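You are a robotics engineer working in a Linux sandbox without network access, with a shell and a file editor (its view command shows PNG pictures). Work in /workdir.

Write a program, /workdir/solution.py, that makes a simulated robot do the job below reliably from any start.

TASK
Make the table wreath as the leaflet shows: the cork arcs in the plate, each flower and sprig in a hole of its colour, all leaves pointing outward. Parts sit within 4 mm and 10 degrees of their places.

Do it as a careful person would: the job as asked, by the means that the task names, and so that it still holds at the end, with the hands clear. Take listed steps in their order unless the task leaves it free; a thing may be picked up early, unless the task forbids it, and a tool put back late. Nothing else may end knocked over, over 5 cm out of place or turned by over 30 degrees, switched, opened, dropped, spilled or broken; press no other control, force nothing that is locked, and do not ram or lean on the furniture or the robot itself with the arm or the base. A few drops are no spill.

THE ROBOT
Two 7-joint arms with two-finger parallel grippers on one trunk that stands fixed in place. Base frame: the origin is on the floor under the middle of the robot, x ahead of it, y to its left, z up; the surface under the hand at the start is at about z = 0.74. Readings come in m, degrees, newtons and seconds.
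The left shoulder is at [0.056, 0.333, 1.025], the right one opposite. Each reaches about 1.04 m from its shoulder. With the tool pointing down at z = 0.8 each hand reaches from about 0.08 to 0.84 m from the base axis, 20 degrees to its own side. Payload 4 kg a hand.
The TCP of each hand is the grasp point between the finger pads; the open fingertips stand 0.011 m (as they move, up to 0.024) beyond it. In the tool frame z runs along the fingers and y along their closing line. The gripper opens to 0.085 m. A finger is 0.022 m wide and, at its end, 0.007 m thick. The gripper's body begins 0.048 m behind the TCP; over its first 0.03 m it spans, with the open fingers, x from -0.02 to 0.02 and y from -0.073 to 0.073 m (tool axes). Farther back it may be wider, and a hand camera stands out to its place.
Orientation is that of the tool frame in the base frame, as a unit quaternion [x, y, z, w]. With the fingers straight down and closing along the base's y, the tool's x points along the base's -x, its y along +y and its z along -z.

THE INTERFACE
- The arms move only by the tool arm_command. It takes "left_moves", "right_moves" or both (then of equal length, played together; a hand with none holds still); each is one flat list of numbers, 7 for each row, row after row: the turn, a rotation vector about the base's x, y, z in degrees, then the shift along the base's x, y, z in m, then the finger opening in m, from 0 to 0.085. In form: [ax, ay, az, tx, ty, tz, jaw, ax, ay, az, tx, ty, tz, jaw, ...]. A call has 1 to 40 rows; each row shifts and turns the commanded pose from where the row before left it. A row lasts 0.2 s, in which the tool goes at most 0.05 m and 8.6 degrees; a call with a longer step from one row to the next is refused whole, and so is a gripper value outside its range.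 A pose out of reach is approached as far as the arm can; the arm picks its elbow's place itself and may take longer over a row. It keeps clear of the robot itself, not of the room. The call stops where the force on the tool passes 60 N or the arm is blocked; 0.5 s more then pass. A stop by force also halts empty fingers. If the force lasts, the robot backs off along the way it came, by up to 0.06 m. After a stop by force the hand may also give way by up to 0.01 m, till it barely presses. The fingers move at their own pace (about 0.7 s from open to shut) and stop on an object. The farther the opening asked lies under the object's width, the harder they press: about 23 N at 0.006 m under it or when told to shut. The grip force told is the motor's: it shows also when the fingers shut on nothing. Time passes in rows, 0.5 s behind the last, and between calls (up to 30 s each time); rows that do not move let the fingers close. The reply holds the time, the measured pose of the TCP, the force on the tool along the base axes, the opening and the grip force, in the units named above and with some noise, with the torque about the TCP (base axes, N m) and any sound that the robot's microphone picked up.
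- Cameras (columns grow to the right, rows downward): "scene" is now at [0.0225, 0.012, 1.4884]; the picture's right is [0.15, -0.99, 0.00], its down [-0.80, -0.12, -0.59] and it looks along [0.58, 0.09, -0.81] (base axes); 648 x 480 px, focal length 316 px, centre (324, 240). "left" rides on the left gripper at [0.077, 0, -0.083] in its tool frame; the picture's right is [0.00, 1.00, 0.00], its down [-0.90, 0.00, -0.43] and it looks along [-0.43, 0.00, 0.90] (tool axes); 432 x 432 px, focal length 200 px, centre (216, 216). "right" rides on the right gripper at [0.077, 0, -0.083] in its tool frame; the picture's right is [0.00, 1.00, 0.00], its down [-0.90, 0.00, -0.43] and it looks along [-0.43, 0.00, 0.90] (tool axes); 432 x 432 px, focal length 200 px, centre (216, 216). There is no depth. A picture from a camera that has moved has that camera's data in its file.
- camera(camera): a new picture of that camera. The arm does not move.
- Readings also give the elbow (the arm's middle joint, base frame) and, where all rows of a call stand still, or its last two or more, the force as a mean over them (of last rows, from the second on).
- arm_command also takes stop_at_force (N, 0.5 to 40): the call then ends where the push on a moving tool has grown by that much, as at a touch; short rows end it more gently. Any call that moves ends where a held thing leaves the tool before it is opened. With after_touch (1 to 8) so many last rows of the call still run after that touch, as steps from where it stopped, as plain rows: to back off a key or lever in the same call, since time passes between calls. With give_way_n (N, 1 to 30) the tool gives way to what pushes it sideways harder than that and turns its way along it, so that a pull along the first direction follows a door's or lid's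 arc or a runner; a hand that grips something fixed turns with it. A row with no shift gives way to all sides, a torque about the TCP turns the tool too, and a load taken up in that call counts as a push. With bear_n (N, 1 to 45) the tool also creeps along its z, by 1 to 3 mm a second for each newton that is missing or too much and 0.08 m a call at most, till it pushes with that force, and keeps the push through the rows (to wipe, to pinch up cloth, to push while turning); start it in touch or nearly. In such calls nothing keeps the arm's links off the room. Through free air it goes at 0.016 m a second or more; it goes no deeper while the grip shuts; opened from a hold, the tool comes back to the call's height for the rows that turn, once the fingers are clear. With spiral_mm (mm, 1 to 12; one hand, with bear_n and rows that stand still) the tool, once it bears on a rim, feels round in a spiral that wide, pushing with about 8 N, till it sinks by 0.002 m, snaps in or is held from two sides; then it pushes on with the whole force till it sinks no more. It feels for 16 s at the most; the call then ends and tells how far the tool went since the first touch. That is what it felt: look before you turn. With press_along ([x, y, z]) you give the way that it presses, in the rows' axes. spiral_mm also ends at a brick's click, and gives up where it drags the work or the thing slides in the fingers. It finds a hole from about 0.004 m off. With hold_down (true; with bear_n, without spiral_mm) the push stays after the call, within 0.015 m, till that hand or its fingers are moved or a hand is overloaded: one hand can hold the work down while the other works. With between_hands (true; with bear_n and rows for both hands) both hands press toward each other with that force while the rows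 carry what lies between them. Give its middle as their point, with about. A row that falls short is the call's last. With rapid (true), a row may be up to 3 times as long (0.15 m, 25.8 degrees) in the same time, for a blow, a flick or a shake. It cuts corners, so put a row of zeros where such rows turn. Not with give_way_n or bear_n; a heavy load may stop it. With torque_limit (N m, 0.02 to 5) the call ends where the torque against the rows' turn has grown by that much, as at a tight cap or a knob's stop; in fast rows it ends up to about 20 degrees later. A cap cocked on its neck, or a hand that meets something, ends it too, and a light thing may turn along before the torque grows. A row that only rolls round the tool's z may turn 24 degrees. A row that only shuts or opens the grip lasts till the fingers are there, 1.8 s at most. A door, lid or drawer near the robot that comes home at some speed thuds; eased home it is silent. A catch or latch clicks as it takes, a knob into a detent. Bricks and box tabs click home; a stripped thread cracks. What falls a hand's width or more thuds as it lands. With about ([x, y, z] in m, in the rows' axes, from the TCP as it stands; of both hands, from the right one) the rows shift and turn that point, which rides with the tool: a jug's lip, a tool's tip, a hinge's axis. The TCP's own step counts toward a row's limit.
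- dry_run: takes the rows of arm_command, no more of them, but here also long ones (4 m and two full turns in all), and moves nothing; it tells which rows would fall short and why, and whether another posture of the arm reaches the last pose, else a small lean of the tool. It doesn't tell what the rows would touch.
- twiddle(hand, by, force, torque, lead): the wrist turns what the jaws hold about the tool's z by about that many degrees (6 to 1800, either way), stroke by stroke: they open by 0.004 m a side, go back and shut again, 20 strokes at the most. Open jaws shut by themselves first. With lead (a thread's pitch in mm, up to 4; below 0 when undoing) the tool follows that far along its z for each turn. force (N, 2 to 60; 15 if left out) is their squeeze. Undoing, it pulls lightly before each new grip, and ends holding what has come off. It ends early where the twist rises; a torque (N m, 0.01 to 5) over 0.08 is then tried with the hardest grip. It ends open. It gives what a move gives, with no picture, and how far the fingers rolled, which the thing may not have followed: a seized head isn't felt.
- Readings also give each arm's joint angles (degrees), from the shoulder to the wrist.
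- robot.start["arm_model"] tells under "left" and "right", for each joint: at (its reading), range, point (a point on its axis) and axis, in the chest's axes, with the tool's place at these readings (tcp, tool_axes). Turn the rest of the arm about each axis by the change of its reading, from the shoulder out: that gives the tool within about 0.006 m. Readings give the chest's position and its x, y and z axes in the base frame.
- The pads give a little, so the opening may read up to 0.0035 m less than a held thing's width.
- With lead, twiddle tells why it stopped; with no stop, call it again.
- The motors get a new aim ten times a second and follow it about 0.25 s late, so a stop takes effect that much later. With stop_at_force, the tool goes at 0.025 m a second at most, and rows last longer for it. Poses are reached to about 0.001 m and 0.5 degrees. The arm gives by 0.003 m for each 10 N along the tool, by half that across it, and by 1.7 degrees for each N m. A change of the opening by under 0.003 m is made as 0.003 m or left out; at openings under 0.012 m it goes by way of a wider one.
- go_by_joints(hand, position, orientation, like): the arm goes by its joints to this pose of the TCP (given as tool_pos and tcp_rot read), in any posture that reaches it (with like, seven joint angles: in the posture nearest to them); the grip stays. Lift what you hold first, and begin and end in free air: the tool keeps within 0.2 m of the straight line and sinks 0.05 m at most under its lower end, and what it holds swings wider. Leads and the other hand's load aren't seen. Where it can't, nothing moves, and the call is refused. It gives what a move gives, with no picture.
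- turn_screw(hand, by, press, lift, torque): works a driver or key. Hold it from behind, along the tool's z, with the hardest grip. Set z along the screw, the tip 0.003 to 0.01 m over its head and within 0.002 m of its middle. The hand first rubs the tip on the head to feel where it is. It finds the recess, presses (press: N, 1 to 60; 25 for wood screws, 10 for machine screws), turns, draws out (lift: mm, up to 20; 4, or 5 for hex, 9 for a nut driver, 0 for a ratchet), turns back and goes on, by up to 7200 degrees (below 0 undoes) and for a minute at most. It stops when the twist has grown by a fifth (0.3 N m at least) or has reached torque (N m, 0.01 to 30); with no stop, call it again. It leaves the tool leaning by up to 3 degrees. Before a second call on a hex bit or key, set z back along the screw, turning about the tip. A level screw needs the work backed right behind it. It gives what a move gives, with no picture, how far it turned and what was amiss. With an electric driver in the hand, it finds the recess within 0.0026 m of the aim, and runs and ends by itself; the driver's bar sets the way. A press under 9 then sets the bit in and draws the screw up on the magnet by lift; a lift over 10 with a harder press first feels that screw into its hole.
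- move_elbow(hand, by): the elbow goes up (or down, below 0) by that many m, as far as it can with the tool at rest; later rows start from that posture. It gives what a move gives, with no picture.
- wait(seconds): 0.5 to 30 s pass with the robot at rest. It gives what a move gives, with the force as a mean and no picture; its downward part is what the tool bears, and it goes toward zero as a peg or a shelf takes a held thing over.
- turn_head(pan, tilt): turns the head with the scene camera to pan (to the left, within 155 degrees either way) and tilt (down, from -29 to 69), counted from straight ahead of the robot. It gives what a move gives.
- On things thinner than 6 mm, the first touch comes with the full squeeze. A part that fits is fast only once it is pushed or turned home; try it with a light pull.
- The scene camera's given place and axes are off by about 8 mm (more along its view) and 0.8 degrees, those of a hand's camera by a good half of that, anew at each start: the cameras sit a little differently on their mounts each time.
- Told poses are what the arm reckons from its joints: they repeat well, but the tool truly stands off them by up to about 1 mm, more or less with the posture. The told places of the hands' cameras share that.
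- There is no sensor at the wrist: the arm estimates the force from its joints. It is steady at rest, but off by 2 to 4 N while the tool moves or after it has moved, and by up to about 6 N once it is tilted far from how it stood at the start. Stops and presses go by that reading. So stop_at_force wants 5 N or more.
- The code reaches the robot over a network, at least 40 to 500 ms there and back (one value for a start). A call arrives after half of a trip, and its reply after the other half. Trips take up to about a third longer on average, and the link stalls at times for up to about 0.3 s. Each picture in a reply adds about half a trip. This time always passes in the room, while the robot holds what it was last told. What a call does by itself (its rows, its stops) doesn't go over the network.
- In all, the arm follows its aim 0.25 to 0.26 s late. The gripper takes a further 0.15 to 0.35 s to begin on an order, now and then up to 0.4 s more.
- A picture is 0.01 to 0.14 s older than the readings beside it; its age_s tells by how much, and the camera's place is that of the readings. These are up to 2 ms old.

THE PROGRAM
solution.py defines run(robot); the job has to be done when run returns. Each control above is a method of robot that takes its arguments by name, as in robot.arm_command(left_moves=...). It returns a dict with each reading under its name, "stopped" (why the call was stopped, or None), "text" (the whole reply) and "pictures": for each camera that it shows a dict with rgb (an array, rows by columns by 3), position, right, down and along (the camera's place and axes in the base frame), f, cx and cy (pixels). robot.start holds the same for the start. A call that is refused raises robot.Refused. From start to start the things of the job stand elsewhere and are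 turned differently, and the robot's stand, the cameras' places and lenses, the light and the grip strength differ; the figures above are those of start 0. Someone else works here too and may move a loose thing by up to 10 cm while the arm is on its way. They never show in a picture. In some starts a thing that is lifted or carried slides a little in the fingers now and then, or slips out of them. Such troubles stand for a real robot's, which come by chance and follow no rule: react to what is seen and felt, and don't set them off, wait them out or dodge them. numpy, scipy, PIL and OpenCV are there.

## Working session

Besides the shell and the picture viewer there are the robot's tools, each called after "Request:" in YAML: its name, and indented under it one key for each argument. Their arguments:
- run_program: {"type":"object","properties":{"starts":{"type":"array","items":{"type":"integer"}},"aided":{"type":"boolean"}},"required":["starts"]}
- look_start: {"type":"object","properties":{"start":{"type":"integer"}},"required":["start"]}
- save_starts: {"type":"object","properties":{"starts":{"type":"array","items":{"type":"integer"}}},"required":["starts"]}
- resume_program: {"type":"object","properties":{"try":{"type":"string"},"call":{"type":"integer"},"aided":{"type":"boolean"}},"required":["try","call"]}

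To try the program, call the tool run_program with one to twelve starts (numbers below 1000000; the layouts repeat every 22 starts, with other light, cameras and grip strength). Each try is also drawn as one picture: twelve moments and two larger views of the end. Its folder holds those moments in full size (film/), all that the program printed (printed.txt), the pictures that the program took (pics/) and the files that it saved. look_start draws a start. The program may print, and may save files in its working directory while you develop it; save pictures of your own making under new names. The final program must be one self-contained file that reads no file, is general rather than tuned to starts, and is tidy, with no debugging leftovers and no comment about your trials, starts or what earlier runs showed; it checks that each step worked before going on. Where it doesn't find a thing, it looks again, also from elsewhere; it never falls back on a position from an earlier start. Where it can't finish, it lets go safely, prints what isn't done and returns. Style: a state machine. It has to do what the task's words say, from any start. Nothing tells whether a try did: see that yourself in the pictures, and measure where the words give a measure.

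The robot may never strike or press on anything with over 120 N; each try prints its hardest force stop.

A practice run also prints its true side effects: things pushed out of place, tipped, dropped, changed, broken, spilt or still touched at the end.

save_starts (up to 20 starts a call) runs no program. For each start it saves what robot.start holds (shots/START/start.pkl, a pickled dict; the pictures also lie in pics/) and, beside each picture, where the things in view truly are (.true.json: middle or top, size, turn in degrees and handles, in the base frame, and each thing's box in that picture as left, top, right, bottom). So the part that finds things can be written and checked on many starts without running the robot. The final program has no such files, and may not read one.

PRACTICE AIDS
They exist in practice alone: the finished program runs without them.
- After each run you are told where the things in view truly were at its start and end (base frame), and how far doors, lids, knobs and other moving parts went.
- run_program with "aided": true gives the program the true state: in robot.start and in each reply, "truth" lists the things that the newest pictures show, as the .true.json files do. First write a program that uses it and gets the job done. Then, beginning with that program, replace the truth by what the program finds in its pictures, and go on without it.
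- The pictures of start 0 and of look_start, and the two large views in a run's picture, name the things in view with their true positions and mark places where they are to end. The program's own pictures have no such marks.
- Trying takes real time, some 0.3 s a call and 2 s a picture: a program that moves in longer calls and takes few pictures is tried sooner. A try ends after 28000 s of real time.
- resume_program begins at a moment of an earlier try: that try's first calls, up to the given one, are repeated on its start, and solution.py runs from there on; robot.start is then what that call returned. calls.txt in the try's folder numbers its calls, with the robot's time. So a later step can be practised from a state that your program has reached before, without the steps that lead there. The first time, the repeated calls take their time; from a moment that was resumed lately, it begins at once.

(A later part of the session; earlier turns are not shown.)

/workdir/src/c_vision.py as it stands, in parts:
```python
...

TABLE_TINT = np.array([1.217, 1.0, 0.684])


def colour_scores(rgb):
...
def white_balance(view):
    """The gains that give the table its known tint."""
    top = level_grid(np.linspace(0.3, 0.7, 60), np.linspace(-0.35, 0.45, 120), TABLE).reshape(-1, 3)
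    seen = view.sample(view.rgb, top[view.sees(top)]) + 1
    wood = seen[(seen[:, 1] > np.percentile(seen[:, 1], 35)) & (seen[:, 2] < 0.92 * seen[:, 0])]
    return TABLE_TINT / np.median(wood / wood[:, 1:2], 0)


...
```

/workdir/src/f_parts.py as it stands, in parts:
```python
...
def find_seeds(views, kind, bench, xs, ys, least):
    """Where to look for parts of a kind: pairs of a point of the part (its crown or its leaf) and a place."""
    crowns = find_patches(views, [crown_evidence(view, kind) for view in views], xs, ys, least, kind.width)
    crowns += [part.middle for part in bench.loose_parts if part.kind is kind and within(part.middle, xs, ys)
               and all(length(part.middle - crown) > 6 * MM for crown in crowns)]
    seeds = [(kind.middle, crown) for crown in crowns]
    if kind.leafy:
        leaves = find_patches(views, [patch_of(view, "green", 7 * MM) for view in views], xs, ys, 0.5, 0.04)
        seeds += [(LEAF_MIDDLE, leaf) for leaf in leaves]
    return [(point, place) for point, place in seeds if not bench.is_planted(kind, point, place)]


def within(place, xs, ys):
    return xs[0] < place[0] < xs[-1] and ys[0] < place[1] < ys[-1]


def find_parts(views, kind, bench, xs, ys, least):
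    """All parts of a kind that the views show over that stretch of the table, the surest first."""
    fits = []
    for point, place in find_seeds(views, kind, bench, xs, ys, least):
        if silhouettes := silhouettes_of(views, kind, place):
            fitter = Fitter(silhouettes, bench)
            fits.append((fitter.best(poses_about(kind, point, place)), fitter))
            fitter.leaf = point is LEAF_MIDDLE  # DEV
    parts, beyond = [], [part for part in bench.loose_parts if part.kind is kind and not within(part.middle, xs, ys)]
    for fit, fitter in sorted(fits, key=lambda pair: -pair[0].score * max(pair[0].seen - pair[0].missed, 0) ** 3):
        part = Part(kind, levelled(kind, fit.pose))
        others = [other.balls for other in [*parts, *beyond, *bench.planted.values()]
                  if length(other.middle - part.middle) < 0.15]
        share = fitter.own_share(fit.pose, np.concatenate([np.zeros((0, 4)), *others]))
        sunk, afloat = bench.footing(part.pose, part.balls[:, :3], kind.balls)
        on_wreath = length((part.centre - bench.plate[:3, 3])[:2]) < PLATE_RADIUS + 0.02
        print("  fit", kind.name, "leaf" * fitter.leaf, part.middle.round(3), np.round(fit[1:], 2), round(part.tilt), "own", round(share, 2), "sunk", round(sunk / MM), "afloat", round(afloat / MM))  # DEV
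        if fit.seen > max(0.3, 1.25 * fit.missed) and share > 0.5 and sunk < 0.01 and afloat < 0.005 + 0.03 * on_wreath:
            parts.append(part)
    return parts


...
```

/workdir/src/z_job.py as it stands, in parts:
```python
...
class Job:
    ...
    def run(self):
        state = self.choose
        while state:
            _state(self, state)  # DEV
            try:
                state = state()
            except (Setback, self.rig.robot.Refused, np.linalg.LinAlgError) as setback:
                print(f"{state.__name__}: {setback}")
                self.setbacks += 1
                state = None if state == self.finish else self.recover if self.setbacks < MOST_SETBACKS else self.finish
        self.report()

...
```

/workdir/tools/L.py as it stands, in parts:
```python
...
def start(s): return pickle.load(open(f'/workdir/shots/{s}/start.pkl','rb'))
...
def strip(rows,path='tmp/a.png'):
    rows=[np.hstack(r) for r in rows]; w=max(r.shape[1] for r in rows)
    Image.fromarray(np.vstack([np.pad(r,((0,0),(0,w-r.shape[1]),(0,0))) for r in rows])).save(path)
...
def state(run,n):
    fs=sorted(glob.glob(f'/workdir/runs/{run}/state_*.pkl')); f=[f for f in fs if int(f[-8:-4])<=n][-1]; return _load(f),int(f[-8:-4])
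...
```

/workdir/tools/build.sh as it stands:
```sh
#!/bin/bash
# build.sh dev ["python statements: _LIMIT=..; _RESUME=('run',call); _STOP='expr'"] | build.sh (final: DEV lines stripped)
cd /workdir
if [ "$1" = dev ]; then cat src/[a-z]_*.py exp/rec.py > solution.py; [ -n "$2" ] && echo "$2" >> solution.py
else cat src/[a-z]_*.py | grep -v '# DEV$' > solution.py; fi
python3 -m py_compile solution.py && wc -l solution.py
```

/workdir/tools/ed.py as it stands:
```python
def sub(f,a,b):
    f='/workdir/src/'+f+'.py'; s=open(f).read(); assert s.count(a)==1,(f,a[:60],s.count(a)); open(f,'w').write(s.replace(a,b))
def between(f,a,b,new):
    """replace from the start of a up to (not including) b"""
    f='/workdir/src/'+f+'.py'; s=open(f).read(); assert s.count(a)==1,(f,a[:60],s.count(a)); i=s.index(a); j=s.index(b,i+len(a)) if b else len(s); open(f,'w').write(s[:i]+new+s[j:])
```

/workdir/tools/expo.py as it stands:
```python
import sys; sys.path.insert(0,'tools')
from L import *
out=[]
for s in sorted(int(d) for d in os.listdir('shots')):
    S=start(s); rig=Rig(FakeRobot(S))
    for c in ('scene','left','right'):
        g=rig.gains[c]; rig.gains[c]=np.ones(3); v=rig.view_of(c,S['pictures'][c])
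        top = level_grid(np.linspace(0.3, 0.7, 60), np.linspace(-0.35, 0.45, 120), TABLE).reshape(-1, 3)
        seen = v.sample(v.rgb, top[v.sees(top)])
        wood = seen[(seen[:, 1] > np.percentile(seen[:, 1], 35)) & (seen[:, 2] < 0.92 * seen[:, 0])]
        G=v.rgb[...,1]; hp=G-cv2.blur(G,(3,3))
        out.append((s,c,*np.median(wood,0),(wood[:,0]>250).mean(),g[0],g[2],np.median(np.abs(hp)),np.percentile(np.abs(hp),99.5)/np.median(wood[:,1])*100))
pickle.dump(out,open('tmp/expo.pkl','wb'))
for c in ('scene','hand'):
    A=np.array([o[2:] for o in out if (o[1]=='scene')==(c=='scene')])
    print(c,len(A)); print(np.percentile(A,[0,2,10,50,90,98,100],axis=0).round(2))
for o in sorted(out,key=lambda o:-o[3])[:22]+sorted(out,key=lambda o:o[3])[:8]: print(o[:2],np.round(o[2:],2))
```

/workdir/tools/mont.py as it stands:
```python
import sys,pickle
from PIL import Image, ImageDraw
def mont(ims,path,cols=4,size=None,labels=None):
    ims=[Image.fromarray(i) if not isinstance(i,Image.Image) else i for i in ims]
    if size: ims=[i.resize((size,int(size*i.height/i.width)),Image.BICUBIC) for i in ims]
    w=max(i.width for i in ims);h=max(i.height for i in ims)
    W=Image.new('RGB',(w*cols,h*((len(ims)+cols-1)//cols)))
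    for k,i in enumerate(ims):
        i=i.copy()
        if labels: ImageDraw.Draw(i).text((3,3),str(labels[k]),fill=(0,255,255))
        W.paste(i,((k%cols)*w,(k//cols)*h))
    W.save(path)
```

```bash
cd /workdir && cat tmp/surv.txt; cat src/h_plan.py src/b_tool.py src/b_kin.py
```

```text
018_start1 32 old [7, 4, 4] new [8, 4, 4] want [8, 4, 4] 56s [ 0  1  0 73  2  4  4  3]
018_start16 32 old [8, 4, 4] new [8, 4, 4] want [8, 4, 4] 57s [ 0 28  0  0  1  0  0  0]
018_start8 32 old [7, 4, 4] new [8, 4, 4] want [8, 4, 4] 58s [  0   0 126  21   0   0   0   0]
018_start17 32 old [8, 4, 4] new [8, 4, 4] want [8, 4, 4] 40s [0 3 1 0 2 0 0 8]
018_start11 32 old [8, 4, 4] new [8, 4, 4] want [8, 4, 4] 49s [ 0  2  0  1  0  0 20 36]
018_start9 32 old [8, 4, 4] new [8, 4, 4] want [8, 4, 4] 47s [3 1 0 2 0 8 0 2]
018_start11 341 old [5, 4, 4] new [5, 4, 4] want [5, 4, 4] 34s [0 0 1 1 1]
018_start2 32 old [8, 4, 4] new [8, 4, 4] want [8, 4, 4] 45s [0 7 8 0 0 0 0 0]
027_start22 32 old [7, 4, 4] new [8, 4, 4] want [8, 4, 4] 36s [  0   0   1   0   0   1 195   0]
018_start11 517 old [2, 4, 4] new [2, 4, 4] want [2, 4, 4] 27s [2 3]
027_start22 105 old [7, 4, 4] new [8, 4, 4] want [8, 4, 4] 38s [  0   0   0   0   0 221   1   0]
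018_start2 152 old [8, 4, 4] new [8, 4, 4] want [8, 4, 4] 41s [2 1 3 4 0 0 0 0]
018_start11 722 old [0, 3, 4] new [0, 3, 4] want [0, 3, 4] 21s []
027_start22 339 old [5, 4, 4] new [6, 4, 4] want [6, 4, 4] 33s [  0   0   0 210   0   0]
018_start4 32 old [7, 4, 4] new [8, 4, 4] want [8, 4, 4] 34s [ 0  0  0  2  5  2  0 77]
018_start12 32 old [8, 4, 4] new [8, 4, 4] want [8, 4, 4] 37s [ 3  0  0 37  5  2  0 15]
018_start4 1011 old [0, 0, 1] new [0, 0, 1] want [0, 0, 1] 12s []
027_start22 575 old [1, 4, 4] new [2, 4, 4] want [2, 4, 4] 19s [  0 311]
018_start13 32 old [8, 4, 4] new [8, 4, 4] want [8, 4, 4] 39s [ 0  0  7  0  0  0 22  6]
027_start25 32 old [8, 4, 4] new [8, 4, 4] want [8, 4, 4] 31s [ 0  2  0  2  0  0 12  1]
018_start6 32 old [7, 4, 4] new [8, 4, 4] want [8, 4, 4] 36s [  0   0   0 138   3   1   0  23]
027_start41 32 old [7, 4, 4] new [8, 4, 4] want [8, 4, 4] 38s [  2   4   0   1   0 225   0   5]
018_start15 32 old [7, 4, 4] new [8, 4, 4] want [8, 4, 4] 45s [  2   0   1   1   0   0 172   0]
027_start27 32 old [6, 4, 4] new [7, 4, 4] want [8, 4, 4] 46s [  0   0   0 221   3   0   1]
027_start41 732 old [0, 1, 4] new [0, 1, 4] want [0, 1, 4] 11s []
027_start27 102 old [6, 4, 4] new [7, 4, 4] want [8, 4, 4] 31s [  0   0   3 221   2   2   0]
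027_start42 32 old [8, 4, 4] new [8, 4, 4] want [8, 4, 4] 41s [5 1 0 0 4 6 0 0]
027_start27 248 old [8, 4, 4] new [8, 4, 4] want [8, 4, 4] 34s [ 0 23  0  0  2  0  0  1]
027_start42 140 old [8, 4, 4] new [8, 4, 4] want [8, 4, 4] 44s [0 0 0 1 0 0 0 3]
027_start42 314 old [6, 4, 4] new [6, 4, 4] want [6, 4, 4] 27s [8 1 1 0 0 0]
027_start43 32 old [7, 4, 4] new [8, 4, 4] want [8, 4, 4] 25s [  0   7   0   3   0   0   1 264]
027_start43 137 old [7, 4, 4] new [8, 4, 4] want [8, 4, 4] 21s [  2   0   2   0   0   2 264   1]
027_start43 187 old [7, 4, 4] new [8, 4, 4] want [8, 4, 4] 20s [  3   0   0   0   0   2 264   0]
027_start43 488 old [3, 4, 4] new [4, 4, 4] want [4, 4, 4] 16s [  1   0   1 287]
027_start43 692 old [0, 4, 4] new [1, 4, 4] want [1, 4, 4] 15s [9000]
027_start43 731 old [0, 4, 4] new [1, 4, 4] want [1, 4, 4] 13s [9000]
027_start43 770 old [0, 4, 4] new [1, 4, 4] want [1, 4, 4] 13s [9000]
027_start43 809 old [0, 4, 4] new [1, 4, 4] want [1, 4, 4] 14s [9000]

# ---------------------------------------------------------------- choosing grasps

# `tool` is the tool's pose in the thing's frame; `width` is the opening read in the grip, `wide` the one before it;
# a flower's paper head bears only a `light` grip.
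Grasp = namedtuple("Grasp", "family tool width wide lean cost light", defaults=[False])
Held = namedtuple("Held", "hand kind grasp pose")  # `pose` is the thing's pose in the tool frame; an arc has no kind
Move = namedtuple("Move", "hand grasp target posture")

HOVER = 0.05  # of a stem's tip over its hole
HANDOVER_COST = 4.0


def make_grasp(family, point, depth, approach, closing, width, spare, lean, cost):
    """The grasp whose fingertips reach `depth` beyond the point."""
    tool = pose(point + (depth - tip_reach(width)) * unit(approach), frame(approach, closing))
    return Grasp(family, tool, width, width + spare, lean, cost)


def part_grasps(kind):
    """Grasps by the crown, which can plant a part, and by the leaf or the stem, which lead to a handover."""
    grasps = []
    for closing in heading(np.arange(0, 360, 30.0) + 15 * kind.leafy):
        for lean in (0, -15, 15, -30, 30) + (() if kind.leafy else (-45, 45, -65, 65, -90, 90)):
            grasp = make_grasp("crown", kind.middle, (7.5 if kind.leafy else 9) * MM, turn(closing, lean) @ -Z, closing,
                               kind.width, 0.013, lean, (min(abs(lean), 45) / 28) ** 2)
            hides_hole = kind.leafy and grasp.tool[0, 0] > 0.5
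            cost = grasp.cost + 1.0 * hides_hole + 0.4 * kind.leafy * abs(closing[0])
            grasps.append(grasp._replace(cost=cost, light=not kind.leafy))
        for lean in (-78, 78, -95, 95, -120, 120, -150, 150, 180):
            point, depth = (6 * MM * Z, 4 * MM) if abs(lean) < 100 else (5 * MM * Z, (abs(lean) / 15 - 3) * MM)
            grasps.append(make_grasp("stem", point, depth, turn(closing, lean) @ -Z, closing, 5 * MM, 0.013, lean,
                                     0.5 + 1.5 * kind.leafy))
    blade = turn(Y, -7.8)
    for angle, side, depth in itertools.product(range(-100, 101, 25) if kind.leafy else (), (-1, 1), (6, -5)):
        grasps.append(make_grasp("leaf", np.array([31, 0, 25.6]) * MM, depth * MM, blade @ -heading(angle),
                                 side * blade[:, 2], 3.5 * MM, 0.017, angle, 0.7 * (depth < 0)))
    gripped = {"crown": ~kind.green | (length(kind.balls[:, :2]) < MM), "leaf": kind.on_leaf,
               "stem": kind.balls[:, 2] < 0.019}
    return [grasp for grasp in grasps
            if clearance(grasp.tool, sweep(grasp), kind.balls[~gripped[grasp.family]]) > 0.5 * MM]


def arc_grasps():
    return [make_grasp("arc", ARC_MIDDLE[0] * heading(angle), (11 - abs(lean) / 8) * MM,
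                       turn(heading(angle), lean) @ -Z, side * heading(angle), 0.0431, 0.014, lean,
                       (angle / 18) ** 2 + (lean / 20) ** 2)
            for angle in (0, -14, 14, -30, 30) for lean in (0, -15, 15, -30, 30) for side in (-1, 1)]


def sweep(grasp):
    return gripper_boxes(grasp.wide, grasp.width)


def arc_balls():
    bend = heading(np.linspace(-40, 40, 9))
    return np.array([(*(radius * way)[:2], -0.012, 0.013) for radius in (0.083, 0.105) for way in bend])


def drawn_back(T, by):
    return T @ pose(-by * Z)


def above(T, boxes):
    """Where a hand waits before it comes down to T."""
    near = drawn_back(T, 0.035)
    return shifted(near, max(FLIGHT + 0.012 - headroom(near, boxes), 0) * Z)


def tightness(gap, least, ample):
    return np.inf if gap < least else 4 * max(0.0, 1 - gap / ample) ** 2


GRASPS = {kind: part_grasps(kind) for kind in KINDS}
ARC_GRASPS = arc_grasps()


class Planner:
    """Chooses hands, grasps and holes by what the arms reach with ease and the fingers have room for."""

    def __init__(self, rig, bench, pilot):
        self.hands, self.bench, self.pilot = list(rig.hands.values()), bench, pilot
        self.tables, self.failed = {}, []

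    @property
    def station(self):
        """The place beside the plate over which parts are handed over and looked at."""
        x, y = self.bench.plate[:2, 3]
        return np.array([np.clip(x, 0.46, 0.53), y - np.copysign(0.17, y), TABLE + 0.15])

    def hand_for(self, place):
        return max(self.hands, key=lambda hand: hand.side * (place[1] - self.bench.plate[1, 3] / 3))

    def access(self, thing, grasps, obstacles, least):
        """For each grasp of a thing on the table, how hard it is for the fingers to get there."""
        costs = np.full(len(grasps), np.inf)
        for k, grasp in enumerate(grasps):
            T, boxes = thing @ grasp.tool, sweep(grasp)
            slant = angle_between(T[:3, 2], -Z)
            if slant < 58 and headroom(T, boxes) > 1.2 * MM:
                gap = min(clearance(drawn_back(T, back), boxes, obstacles, 6 * MM) for back in (0, 0.017, 0.035))
                shifts_and_spins = (difference(T, move.target) for move in self.failed)
                tried = sum(length(shift) < 0.012 and length(spin) < 25 for shift, spin in shifts_and_spins)
                costs[k] = (tightness(gap, least, 6 * MM) + tightness(headroom(T, boxes), 0, 5 * MM)
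                            + (slant / 35) ** 2 + 3 * tried)
        return costs

    def reach(self, hand, thing, grasps, costs):
        """Adds the arm's strain to the costs of the grasps, and gives the postures to wait in."""
        costs, postures = costs.copy(), np.zeros((len(grasps), 7))
        chosen = np.flatnonzero(np.isfinite(costs))
        if len(chosen):
            targets = np.array([thing @ grasps[k].tool for k in chosen])
            waits = np.array([above(T, sweep(grasps[k])) for T, k in zip(targets, chosen)])
            postures[chosen], strain = hand.arm.solve(waits)
            lower = hand.arm.refine(targets, postures[chosen], relax=False)[1]
            leaflet = np.array([clearance(T, sweep(grasps[k]), self.bench.leaflet) for T, k in zip(waits, chosen)])
            under_other_arm = np.maximum(-hand.side * targets[:, 1, 3] - 0.33, 0) / 0.04
            failures = sum(length(targets[:, :3, 3] - move.target[:3, 3]) < 0.05
                           for move in self.failed if move.hand is hand)
            costs[chosen] += (0.6 * np.maximum(strain, lower) + np.where(leaflet > 0.008, 0, np.inf)
                              + under_other_arm ** 2 + 1.5 * failures)
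        return costs, postures

    def choose(self, thing, grasps, access, sequel):
        """The best way to take a thing, given what each grasp leads to for each hand, and its cost."""
        best = (np.inf, None)
        for hand in self.hands:
            costs, postures = self.reach(hand, thing, grasps, access + sequel(hand))
            costs += np.abs(postures - hand.joints).max(1) / 400
            k = costs.argmin()
            if costs[k] < best[0]:
                best = (costs[k], Move(hand, grasps[k], thing @ grasps[k].tool, postures[k]))
        return best

    def seating_costs(self, hand, slot, tools, but):
        """How hard it is to set an arc into a quarter of the plate, for tool poses in the arc's frame."""
        targets = self.bench.slot(slot) @ np.asarray(tools)
        strain = hand.arm.solve([shifted(T, 0.075 * Z) for T in targets])[1]
        obstacles = self.bench.obstacles(apply(self.bench.slot(slot), ARC_MIDDLE), but)
        gaps = [clearance(T, gripper_boxes(0.053), obstacles) for T in targets]
        return 0.6 * strain + np.array([tightness(gap, 0.0, 4 * MM) for gap in gaps])

    def arc_move(self, arcs, slots, least):
        """The best of these arcs to fetch next, the quarter for it, and the way to take it."""
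        tools, own = [grasp.tool for grasp in ARC_GRASPS], np.array([grasp.cost for grasp in ARC_GRASPS])
        only = arcs[0] if len(arcs) == 1 else None
        seating = {hand: np.array([self.seating_costs(hand, slot, tools, only) for slot in slots])
                   for hand in self.hands}
        plans = []
        for arc in arcs:
            access = self.access(arc, ARC_GRASPS, self.bench.obstacles(apply(arc, ARC_MIDDLE), but=arc), least)
            plans.append(self.choose(arc, ARC_GRASPS, access + own, lambda hand: seating[hand].min(0)) + (arc,))
        cost, move, arc = min(plans, key=lambda plan: plan[0])
        print("  arc plan", [round(plan[0], 1) for plan in plans])  # DEV
        if move is None:
            raise Setback("no way to take an arc")
        return arc, slots[seating[move.hand][:, [grasp is move.grasp for grasp in ARC_GRASPS]].argmin()], move

    def planting_costs(self, hand, kind, hole, targets, least=MM):
        """How hard these tool poses are for setting a part into the hole, with its neighbours in theirs."""
        bench = self.bench
        earlier = [Part(other, bench.seat(near)).balls for other in KINDS[:KINDS.index(kind) + 1]
                   for near in bench.holes(other) if near != hole]
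        obstacles = np.concatenate([bench.obstacles(bench.mouth(hole), but=bench.planted.get(hole)), *earlier])
        boxes = gripper_boxes(kind.width + 0.009, kind.width)
        costs = 0.6 * hand.arm.solve([shifted(T, (HOVER + HOLE_DEPTH) * Z) for T in targets])[1]
        for k in np.flatnonzero(np.isfinite(costs)):
            costs[k] += tightness(clearance(targets[k], boxes, obstacles, 8 * MM), least, 8 * MM)
        return costs

    def planting_table(self, hand, kind, hole):
        """For each grasp, the cost of planting with it in that hole."""
        key = (hand.name, hole, *np.round(self.bench.mouth(hole) / 0.02))
        if key not in self.tables:
            grasps, costs = GRASPS[kind], np.full(len(GRASPS[kind]), np.inf)
            usable = [k for k, grasp in enumerate(grasps) if grasp.family == "crown" and abs(grasp.lean) <= 45]
            targets = [self.bench.seat(hole) @ grasps[k].tool for k in usable]
            costs[usable] = self.planting_costs(hand, kind, hole, targets)
            if not kind.leafy:
                leans = np.array([grasps[k].lean for k in usable])
                costs[usable] = [costs[usable][leans == lean].min() for lean in leans]
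            self.tables[key] = costs + [grasp.cost for grasp in grasps]
        return self.tables[key]

    def courtesy(self, hand, kind):
        """For each free hole, a cost that leaves to the other hand those that it reaches well."""
        holes = self.bench.free_holes(kind)
        others = np.array([min(self.planting_table(hand.other, kind, hole).min(), 5.0) for hole in holes])
        return dict(zip(holes, 0.6 * (others.max() - others)))

    def prospects(self, hand, kind):
        """For each grasp, the cost of getting from there to a planted part, with handovers where needed."""
        direct = {one: np.min([self.planting_table(one, kind, hole) + cost
                               for hole, cost in self.courtesy(one, kind).items()], 0) for one in self.hands}
        back_again = 2 * HANDOVER_COST + direct[hand].min()
        across = HANDOVER_COST + direct[hand.other].min()
        return np.array([min(cost, back_again + 1, across + 2 * HANDOVER_COST) if grasp.family == "crown"
                         else min(across, back_again) + grasp.cost for grasp, cost in zip(GRASPS[kind], direct[hand])])

    def part_move(self, part, least):
        grasps = GRASPS[part.kind]
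        access = self.access(part.pose, grasps, self.bench.obstacles(part.middle, but=part), least)
        cost, move = self.choose(part.pose, grasps, access, lambda hand: self.prospects(hand, part.kind))
        if move is None:
            raise Setback(f"no way to take the {part.kind.name}")
        print("  pick", move.hand.name, move.grasp.family, move.grasp.lean, round(cost, 1), "access", access[[g is move.grasp for g in grasps]].round(1), move.posture.round())  # DEV
        return move

    def adjusting_move(self, hole):
        """The way to take a planted part by its crown, so as to set it right."""
        part = self.bench.planted[hole]
        grasps = [grasp for grasp in GRASPS[part.kind] if grasp.family == "crown" and abs(grasp.lean) <= 30]
        access = self.access(part.pose, grasps, self.bench.obstacles(part.middle, but=part), -4 * MM)
        targets = [self.bench.seat(hole) @ grasp.tool for grasp in grasps]
        move = self.choose(part.pose, grasps, access + [grasp.cost for grasp in grasps],
                           lambda hand: self.planting_costs(hand, part.kind, hole, targets, -4 * MM))[1]
        if move is None:
            raise Setback(f"no way to set the {part.kind.name} right")
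        return move

    def planting(self, held):
        """The hole for a held part and the part's pose in it, or None where this hold reaches none."""
        if held.grasp.family != "crown":
            return None
        best = (8 + HANDOVER_COST, None)
        for hole, courtesy in self.courtesy(held.hand, held.kind).items():
            seats = [self.bench.seat(hole) @ pose(axes=turn(Z, yaw))
                     for yaw in range(0, 360, 360 if held.kind.leafy else 20)]
            costs = self.planting_costs(held.hand, held.kind, hole, [seat @ inverse(held.pose) for seat in seats])
            if costs.min() + courtesy < best[0]:
                best = (costs.min() + courtesy, (hole, seats[costs.argmin()]))
        return best[1]

    def handover(self, held):
        """The giver's posture at the station, and the way in which the other hand takes the part there."""
        giver, taker, grasps = held.hand, held.hand.other, GRASPS[held.kind]
        spun = held.pose if held.kind.leafy else pose(held.pose[:3, 3], frame(held.pose[:3, 2], Y))
        fingers = moved_balls(inverse(spun), box_edges(gripper_boxes(held.grasp.width + 0.008)))
        costs = self.prospects(taker, held.kind)
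        for k in np.flatnonzero(np.isfinite(costs)):
            gap = min(clearance(drawn_back(grasps[k].tool, back), sweep(grasps[k]), fingers, 6 * MM)
                      for back in (0, 0.02, 0.045))
            costs[k] += tightness(gap, 0.3 * MM, 6 * MM)
        takes = [k for k in np.argsort(costs)[:24] if costs[k] < costs.min() + 2 * HANDOVER_COST + 2]
        gives = []
        for aside, pitch, roll in itertools.product((-20, 10, 40), (0, 22, 45, 68), range(0, 360, 30)):
            axes = turn(Z, -giver.side * (90 - aside)) @ turn(Y, pitch) @ frame(X, Y) @ turn(Z, roll)
            middle = self.station + (0.04 if pitch < 30 else 0) * Z
            gives.append(pose(middle - axes @ apply(spun, held.kind.middle), axes))
        postures, strains = giver.arm.solve(gives)
        easy = unit([0.3, -taker.side, -1])
        pairs = [(0.6 * strains[g] + costs[k], g, k, gives[g] @ spun @ grasps[k].tool)
                 for g in np.flatnonzero(np.isfinite(strains)) for k in takes
                 if self.pilot.room(giver, gives[g], self.bench.leaflet) >= 0]
        pairs = sorted(pairs, key=lambda pair: pair[0] + (angle_between(pair[3][:3, 2], easy) / 35) ** 2)[:250]
        pairs = [pair for pair in pairs if headroom(pair[3], sweep(grasps[pair[2]])) > FLIGHT
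                 and clearance(pair[3], sweep(grasps[pair[2]]), self.bench.leaflet) > 0.015]
        if pairs:
            waits, strains = taker.arm.solve([drawn_back(pair[3], 0.075) for pair in pairs])
            strains = np.maximum(strains, taker.arm.refine(np.array([pair[3] for pair in pairs]), waits, False)[1])
            totals = 0.6 * strains + [pair[0] for pair in pairs]
            if np.isfinite(totals.min()):
                _, g, k, target = pairs[totals.argmin()]
                print("  handover", grasps[k].family, grasps[k].lean, totals.min().round(1), costs[k].round(1), postures[g].round(), waits[totals.argmin()].round())  # DEV
                return postures[g], spun, Move(taker, grasps[k], target, waits[totals.argmin()])
        raise Setback("no way to hand the part over")

# ---------------------------------------------------------------- the gripper's shape

CAMERA_MOUNT = pose((0.0768, 0, -0.0833), frame((-0.4305, 0, 0.9026), (-0.9026, 0, -0.4305)))
CORNERS = np.array(list(itertools.product((-1.0, 1.0), repeat=3)))
FINGER_AND_PALM_BOXES = 11


def tip_reach(opening):
    """How far the fingertips stand beyond the TCP."""
    return np.sqrt(0.057 ** 2 - ((opening - 0.013) / 2) ** 2) - 0.0328


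def gripper_boxes(opening, narrowest=None):
    """Middles and half sizes of boxes in the tool frame that hold the gripper as it closes down to `narrowest`."""
    narrowest = opening if narrowest is None else narrowest
    inner, outer, tip = narrowest / 2 / MM, opening / 2 / MM, tip_reach(narrowest) / MM
    rear = tip_reach(opening) / MM
    finger = [(-11, 11, inner, outer + 7.5, rear - 8, tip),
              (-11, 11, inner, outer + 12.5, rear - 39, tip - 7),
              (-19.5, 19.5, inner, outer + 31, rear - 58, tip - 39),
              (-19.5, 19.5, inner / 2, min(outer + 50, 76), rear - 76, tip - 58),
              (-19.5, 19.5, 0, min(outer + 62, 77), -100, tip - 74)]
    mirrored = [(x0, x1, -y1, -y0, z0, z1) for x0, x1, y0, y1, z0, z1 in finger]
    body = [(-20, 20, -30, 30, -80, -50), (-38, 38, -40, 40, -160, -78), (-56, -30, -25, 25, -124, -82),
            (30, 100, -19, 19, -125, -80), (30, 87, -46, 46, -180, -128), (-38, 38, -38, 38, -330, -160)]
    limits = np.array(finger + mirrored + body).reshape(-1, 3, 2) * MM
    return limits.mean(2), (limits[..., 1] - limits[..., 0]) / 2


def box_corners(boxes):
    return boxes[0][:, None] + boxes[1][:, None] * CORNERS


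def box_edges(boxes):
    """Balls of no size along the edges of the boxes, closer together on the small ones."""
    points = []
    for corners, half in zip(box_corners(boxes), boxes[1]):
        for a, b in itertools.combinations(corners, 2):
            if np.count_nonzero(a != b) == 1:
                points.append(np.linspace(a, b, 2 + int(length(a - b) / np.clip(half.min(), 4 * MM, 20 * MM))))
    return np.pad(np.concatenate(points), ((0, 0), (0, 1)))


def moved_balls(T, balls):
    return np.column_stack([apply(T, balls[:, :3]), balls[:, 3]])


def clearance(tool, boxes, balls, enough=0.02):
    """The gap between the gripper at the pose `tool` and balls (x, y, z, radius), counted up to `enough`."""
    local = ((balls[:, :3] - tool[:3, 3]) @ tool[:3, :3]).astype(np.float32)
    low, high = (boxes[0] - boxes[1]).min(0), (boxes[0] + boxes[1]).max(0)
    near = ((local > low - enough - balls[:, 3:]) & (local < high + enough + balls[:, 3:])).all(1)
    if not near.any():
        return enough
    beyond = np.abs(local[near, None] - boxes[0].astype(np.float32)) - boxes[1].astype(np.float32)
    gaps = np.sqrt((np.maximum(beyond, 0) ** 2).sum(2)) + np.minimum(beyond.max(2), 0)
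    return min(enough, float((gaps.min(1) - balls[near, 3]).min()))


def headroom(tool, boxes):
    """How far the gripper's lowest corner is over the table."""
    return float(apply(tool, box_corners(boxes))[..., 2].min() - TABLE)

# ---------------------------------------------------------------- arm kinematics

class Arm:
    """Forward and inverse kinematics of one arm, for many postures at a time."""

    EASY = np.array([0.0, 35.0, -35.0, 95.0, 25.0, 60.0, 20.0])
    STIFFNESS = np.array([0.4, 1.0, 1.0, 0.2, 0.35, 0.2, 0.15]) / 60.0 ** 2

    def __init__(self, model, chest):
        self.rest = np.array(model["at"])
        self.low, self.high = np.array(model["range"]).T
        self.points = apply(chest, np.array(model["point"]))
        self.axes = unit(np.array(model["axis"]) @ chest[:3, :3].T)
        self.tool = chest @ pose(model["tcp"], Rotation.from_matrix(np.array(model["tool_axes"]).T).as_matrix())
        self.cross = np.cross(np.eye(3)[None], self.axes[:, None, :])

    def forward(self, q):
        """Tool poses, joint places and joint axes of the postures q (n x 7)."""
        a = np.radians(np.atleast_2d(q) - self.rest)[:, :, None, None]
        turns = np.eye(3) + np.sin(a) * self.cross + (1 - np.cos(a)) * (self.cross @ self.cross)
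        R, t = np.tile(np.eye(3), (len(a), 1, 1)), np.zeros((len(a), 3))
        places, axes = [], []
        for j in range(7):
            places.append(R @ self.points[j] + t)
            axes.append(R @ self.axes[j])
            R = R @ turns[:, j]
            t = places[-1] - R @ self.points[j]
        T = np.tile(np.eye(4), (len(a), 1, 1))
        T[:, :3, :3], T[:, :3, 3] = R @ self.tool[:3, :3], R @ self.tool[:3, 3] + t
        return T, np.stack(places, 1), np.stack(axes, 1)

    def strain(self, q):
        """How awkward postures are (far from easy, near a stop, wrist or elbow straight), and its slope."""
        near_stop = np.maximum(q - (self.high - 25), 0) + np.minimum(q - (self.low + 25), 0)
        straight, stretched = np.maximum(28 - np.abs(q[:, 5]), 0), np.maximum(50 - q[:, 3], 0)
        cost = (self.STIFFNESS * (q - self.EASY) ** 2 + (near_stop / 12) ** 2).sum(1)
        cost += (straight / 11) ** 2 + (stretched / 13) ** 2
        slope = 2 * self.STIFFNESS * (q - self.EASY) + near_stop / 72
        slope[:, 5] -= 2 * straight / 11 ** 2 * np.sign(q[:, 5])
        return cost, slope

    def refine(self, targets, q, relax=True):
        """Postures near q that reach the targets, with their strain (infinite where they don't reach)."""
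        q, steps = np.array(q, float), 36 if relax else 12
        for step in range(steps):
            T, places, axes = self.forward(q)
            spin = Rotation.from_matrix(targets[:, :3, :3] @ T[:, :3, :3].transpose(0, 2, 1)).as_rotvec()
            error = np.concatenate([targets[:, :3, 3] - T[:, :3, 3], 0.3 * spin], 1)
            J = np.concatenate([np.cross(axes, T[:, None, :3, 3] - places), 0.3 * axes], 2)
            pseudo = J @ np.linalg.inv(J.transpose(0, 2, 1) @ J + 2e-4 * np.eye(6))
            move = np.degrees((pseudo @ error[:, :, None])[:, :, 0])
            if relax and 5 < step < steps - 5:
                ease = np.clip(-120 * self.strain(q)[1], -8, 8)[:, :, None]
                move += (ease - pseudo @ (J.transpose(0, 2, 1) @ ease))[:, :, 0]
            q += move * np.minimum(1, 35 / np.maximum(np.abs(move).max(1, keepdims=True), 1e-9))
            q[:, 6] = wrap(q[:, 6]) if relax and step < 8 else q[:, 6]
            q = np.clip(q, self.low + 3, self.high - 3)
        sound = (length(error) < 1.5 * MM) & (places[:, 3:, 2].min(1) > TABLE + 0.12)
        return q, np.where(sound, self.strain(q)[0], np.inf)

    def solve(self, targets):
        """The easiest posture for each target, and its strain."""
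        targets = np.asarray(targets).reshape(-1, 4, 4)
        seeds = np.array([[0, 40, -35, 90, 25, 60, 100], [0, 40, -35, 90, 25, 60, -100],
                          [-20, 65, -65, 100, 110, 55, 0], [10, 45, -20, 95, -40, -50, 0]], float)
        q, cost = self.refine(np.repeat(targets, len(seeds), 0), np.tile(seeds, (len(targets), 1)))
        cost = (cost + 1.5 * (q[:, 5] < 0)).reshape(len(targets), -1)
        best, rows = cost.argmin(1), np.arange(len(targets))
        return q.reshape(len(targets), -1, 7)[rows, best], cost[rows, best]
```

```bash
cd /workdir && sed -i 's/and within(part.middle, xs, ys)/and in_stretch(part.middle, xs, ys)/; s/def within(place/def in_stretch(place/; s/not within(part.middle/not in_stretch(part.middle/' src/f_parts.py && python3 tools/expo.py 2>&1 | head -50; python3 - <<'E'
import sys; sys.path.insert(0,'tools')
from L import *
S=[start(s) for s in (23,85,45)]
strip([[s['pictures'][c]['rgb'][:432,:432] for c in ('left','right')] for s in S])
E
```

```text
scene 102
[[147.83 122.03  73.78   0.     0.97   0.88   0.56  17.2 ]
 [153.82 128.23  87.21   0.     0.97   0.91   0.67  17.62]
 [163.77 136.33  94.08   0.     0.99   0.93   0.67  20.03]
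 [185.81 154.57 108.46   0.     1.03   0.98   0.89  30.74]
 [220.29 182.45 129.08   0.01   1.07   1.02   1.44  44.17]
 [229.54 192.4  133.81   0.11   1.1    1.07   1.67  50.66]
 [236.31 194.31 136.81   0.22   1.12   1.12   1.78  53.45]]
hand 204
[[135.11 115.89  74.94   0.     0.93   0.82   0.44   7.06]
 [147.91 124.45  84.33   0.     0.97   0.88   0.56   7.61]
 [165.05 139.2   94.48   0.     0.99   0.91   0.67  10.28]
 [186.62 156.08 110.45   0.     1.03   0.96   1.    18.43]
 [223.7  186.99 135.26   0.05   1.08   1.01   1.56  34.1 ]
 [243.39 202.5  144.     0.34   1.13   1.05   1.78  42.69]
 [254.97 254.16 197.55   0.92   1.22   1.07   1.89  46.88]]
(23, 'right') [254.97 254.16 197.55   0.9    1.22   0.87   0.44  13.12]
(85, 'left') [254.28 219.95 152.19   0.92   1.06   0.99   1.22   9.55]
(45, 'left') [253.   212.   140.49   0.56   1.04   1.01   0.89  27.67]
(62, 'right') [224.18 203.58 151.17   0.12   1.12   0.91   1.11  23.03]
(40, 'left') [237.69 202.52 141.04   0.13   1.05   0.98   1.11   9.88]
(40, 'right') [236.71 202.27 141.31   0.26   1.06   0.97   1.89  33.18]
(33, 'left') [243.61 201.83 136.79   0.35   1.02   1.     1.11  38.09]
(29, 'left') [236.   200.53 144.17   0.2    1.05   0.94   0.78  20.67]
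(63, 'right') [239.9  197.28 141.29   0.29   1.01   0.95   1.44  14.64]
(101, 'right') [236.   194.5  137.     0.23   1.03   0.95   1.     8.91]
(49, 'scene') [223.58 194.31 133.81   0.01   1.07   0.98   1.11  41.17]
(70, 'left') [245.75 194.25 135.17   0.4    0.98   0.97   1.67  14.07]
(61, 'right') [232.1  193.87 140.47   0.24   1.02   0.94   0.89  11.52]
(4, 'left') [227.5  193.46 135.3    0.05   1.05   0.97   1.67  24.75]
(49, 'left') [230.3  192.97 134.48   0.02   1.03   0.98   1.33  32.59]
(59, 'left') [227.83 192.94 135.59   0.     1.04   0.97   1.56  30.4 ]
(72, 'scene') [222.69 192.45 133.28   0.11   1.06   0.98   0.78  19.4 ]
(31, 'scene') [236.31 192.4  133.57   0.18   1.01   0.97   1.22  35.34]
(59, 'scene') [224.81 192.39 136.81   0.     1.05   0.96   0.89  26.86]
(29, 'right') [229.55 192.01 135.77   0.14   1.04   0.96   0.89  19.21]
(4, 'scene') [229.63 191.66 133.81   0.08   1.03   0.96   0.89  27.07]
(59, 'right') [234.36 191.61 135.97   0.18   1.01   0.97   0.67  18.44]
(58, 'right') [135.11 115.89  84.28   0.     1.06   0.93   1.22  46.49]
(27, 'left') [145.01 115.95  74.94   0.     0.98   1.05   0.67  15.33]
(77, 'right') [146.59 121.72  85.12   0.     1.02   0.96   0.67  20.08]
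(75, 'scene') [147.83 122.03  73.78   0.     1.02   1.12   0.67  27.77]
(77, 'left') [147.78 122.25  82.7    0.     1.02   0.99   0.67  23.99]
(54, 'left') [153.41 124.31  83.91   0.     1.     0.99   1.11  30.03]
(57, 'scene') [153.81 126.12  87.98   0.     1.     0.96   1.    50.2 ]
(24, 'left') [160.12 126.56  81.62   0.     0.97   1.05   0.89  28.52]
```

View /workdir/tmp/a.png

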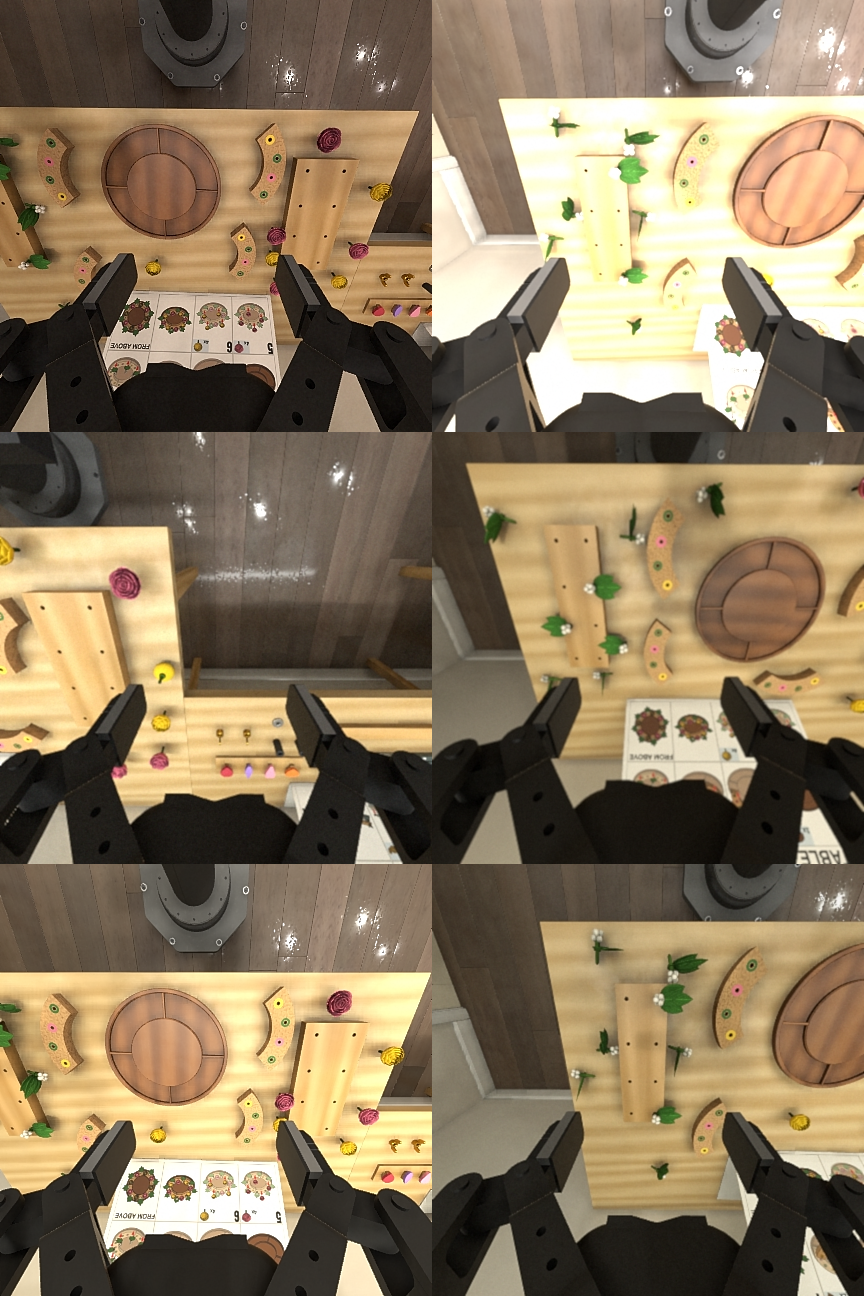

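```bash
cd /workdir && python3 - <<'E'
import sys; sys.path.insert(0,'tools')
from ed import *
sub('c_vision','''TABLE_TINT = np.array([1.217, 1.0, 0.684])
''','''TABLE_TINT = np.array([1.217, 1.0, 0.684])
PLAIN_GAINS = np.array([1.03, 1.0, 0.96])  # for a camera without a colour cast
''')
sub('c_vision','''    """The gains that give the table its known tint."""''','''    """The gains that give the table its known tint, unless the table is too bright to show it."""''')
sub('c_vision','''    return TABLE_TINT / np.median(wood / wood[:, 1:2], 0)
''','''    sound = wood[wood[:, 0] < 253]
    return TABLE_TINT / np.median(sound / sound[:, 1:2], 0) if len(sound) > 0.3 * len(wood) else PLAIN_GAINS
''')
sub('z_job','''            except (Setback, self.rig.robot.Refused, np.linalg.LinAlgError) as setback:
                print(f"{state.__name__}: {setback}")
''','''            except (Setback, self.rig.robot.Refused, ValueError, IndexError, cv2.error) as setback:
                print(f"{state.__name__}: {setback}")
                if not isinstance(setback, (Setback, self.rig.robot.Refused)): import traceback; print("ERROR: " + traceback.format_exc())  # DEV
''')
E
python3 -c "
import numpy as np; print(issubclass(np.linalg.LinAlgError, ValueError))"; tools/build.sh dev "_LIMIT=1600"
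```

```text
True
2473 solution.py
```

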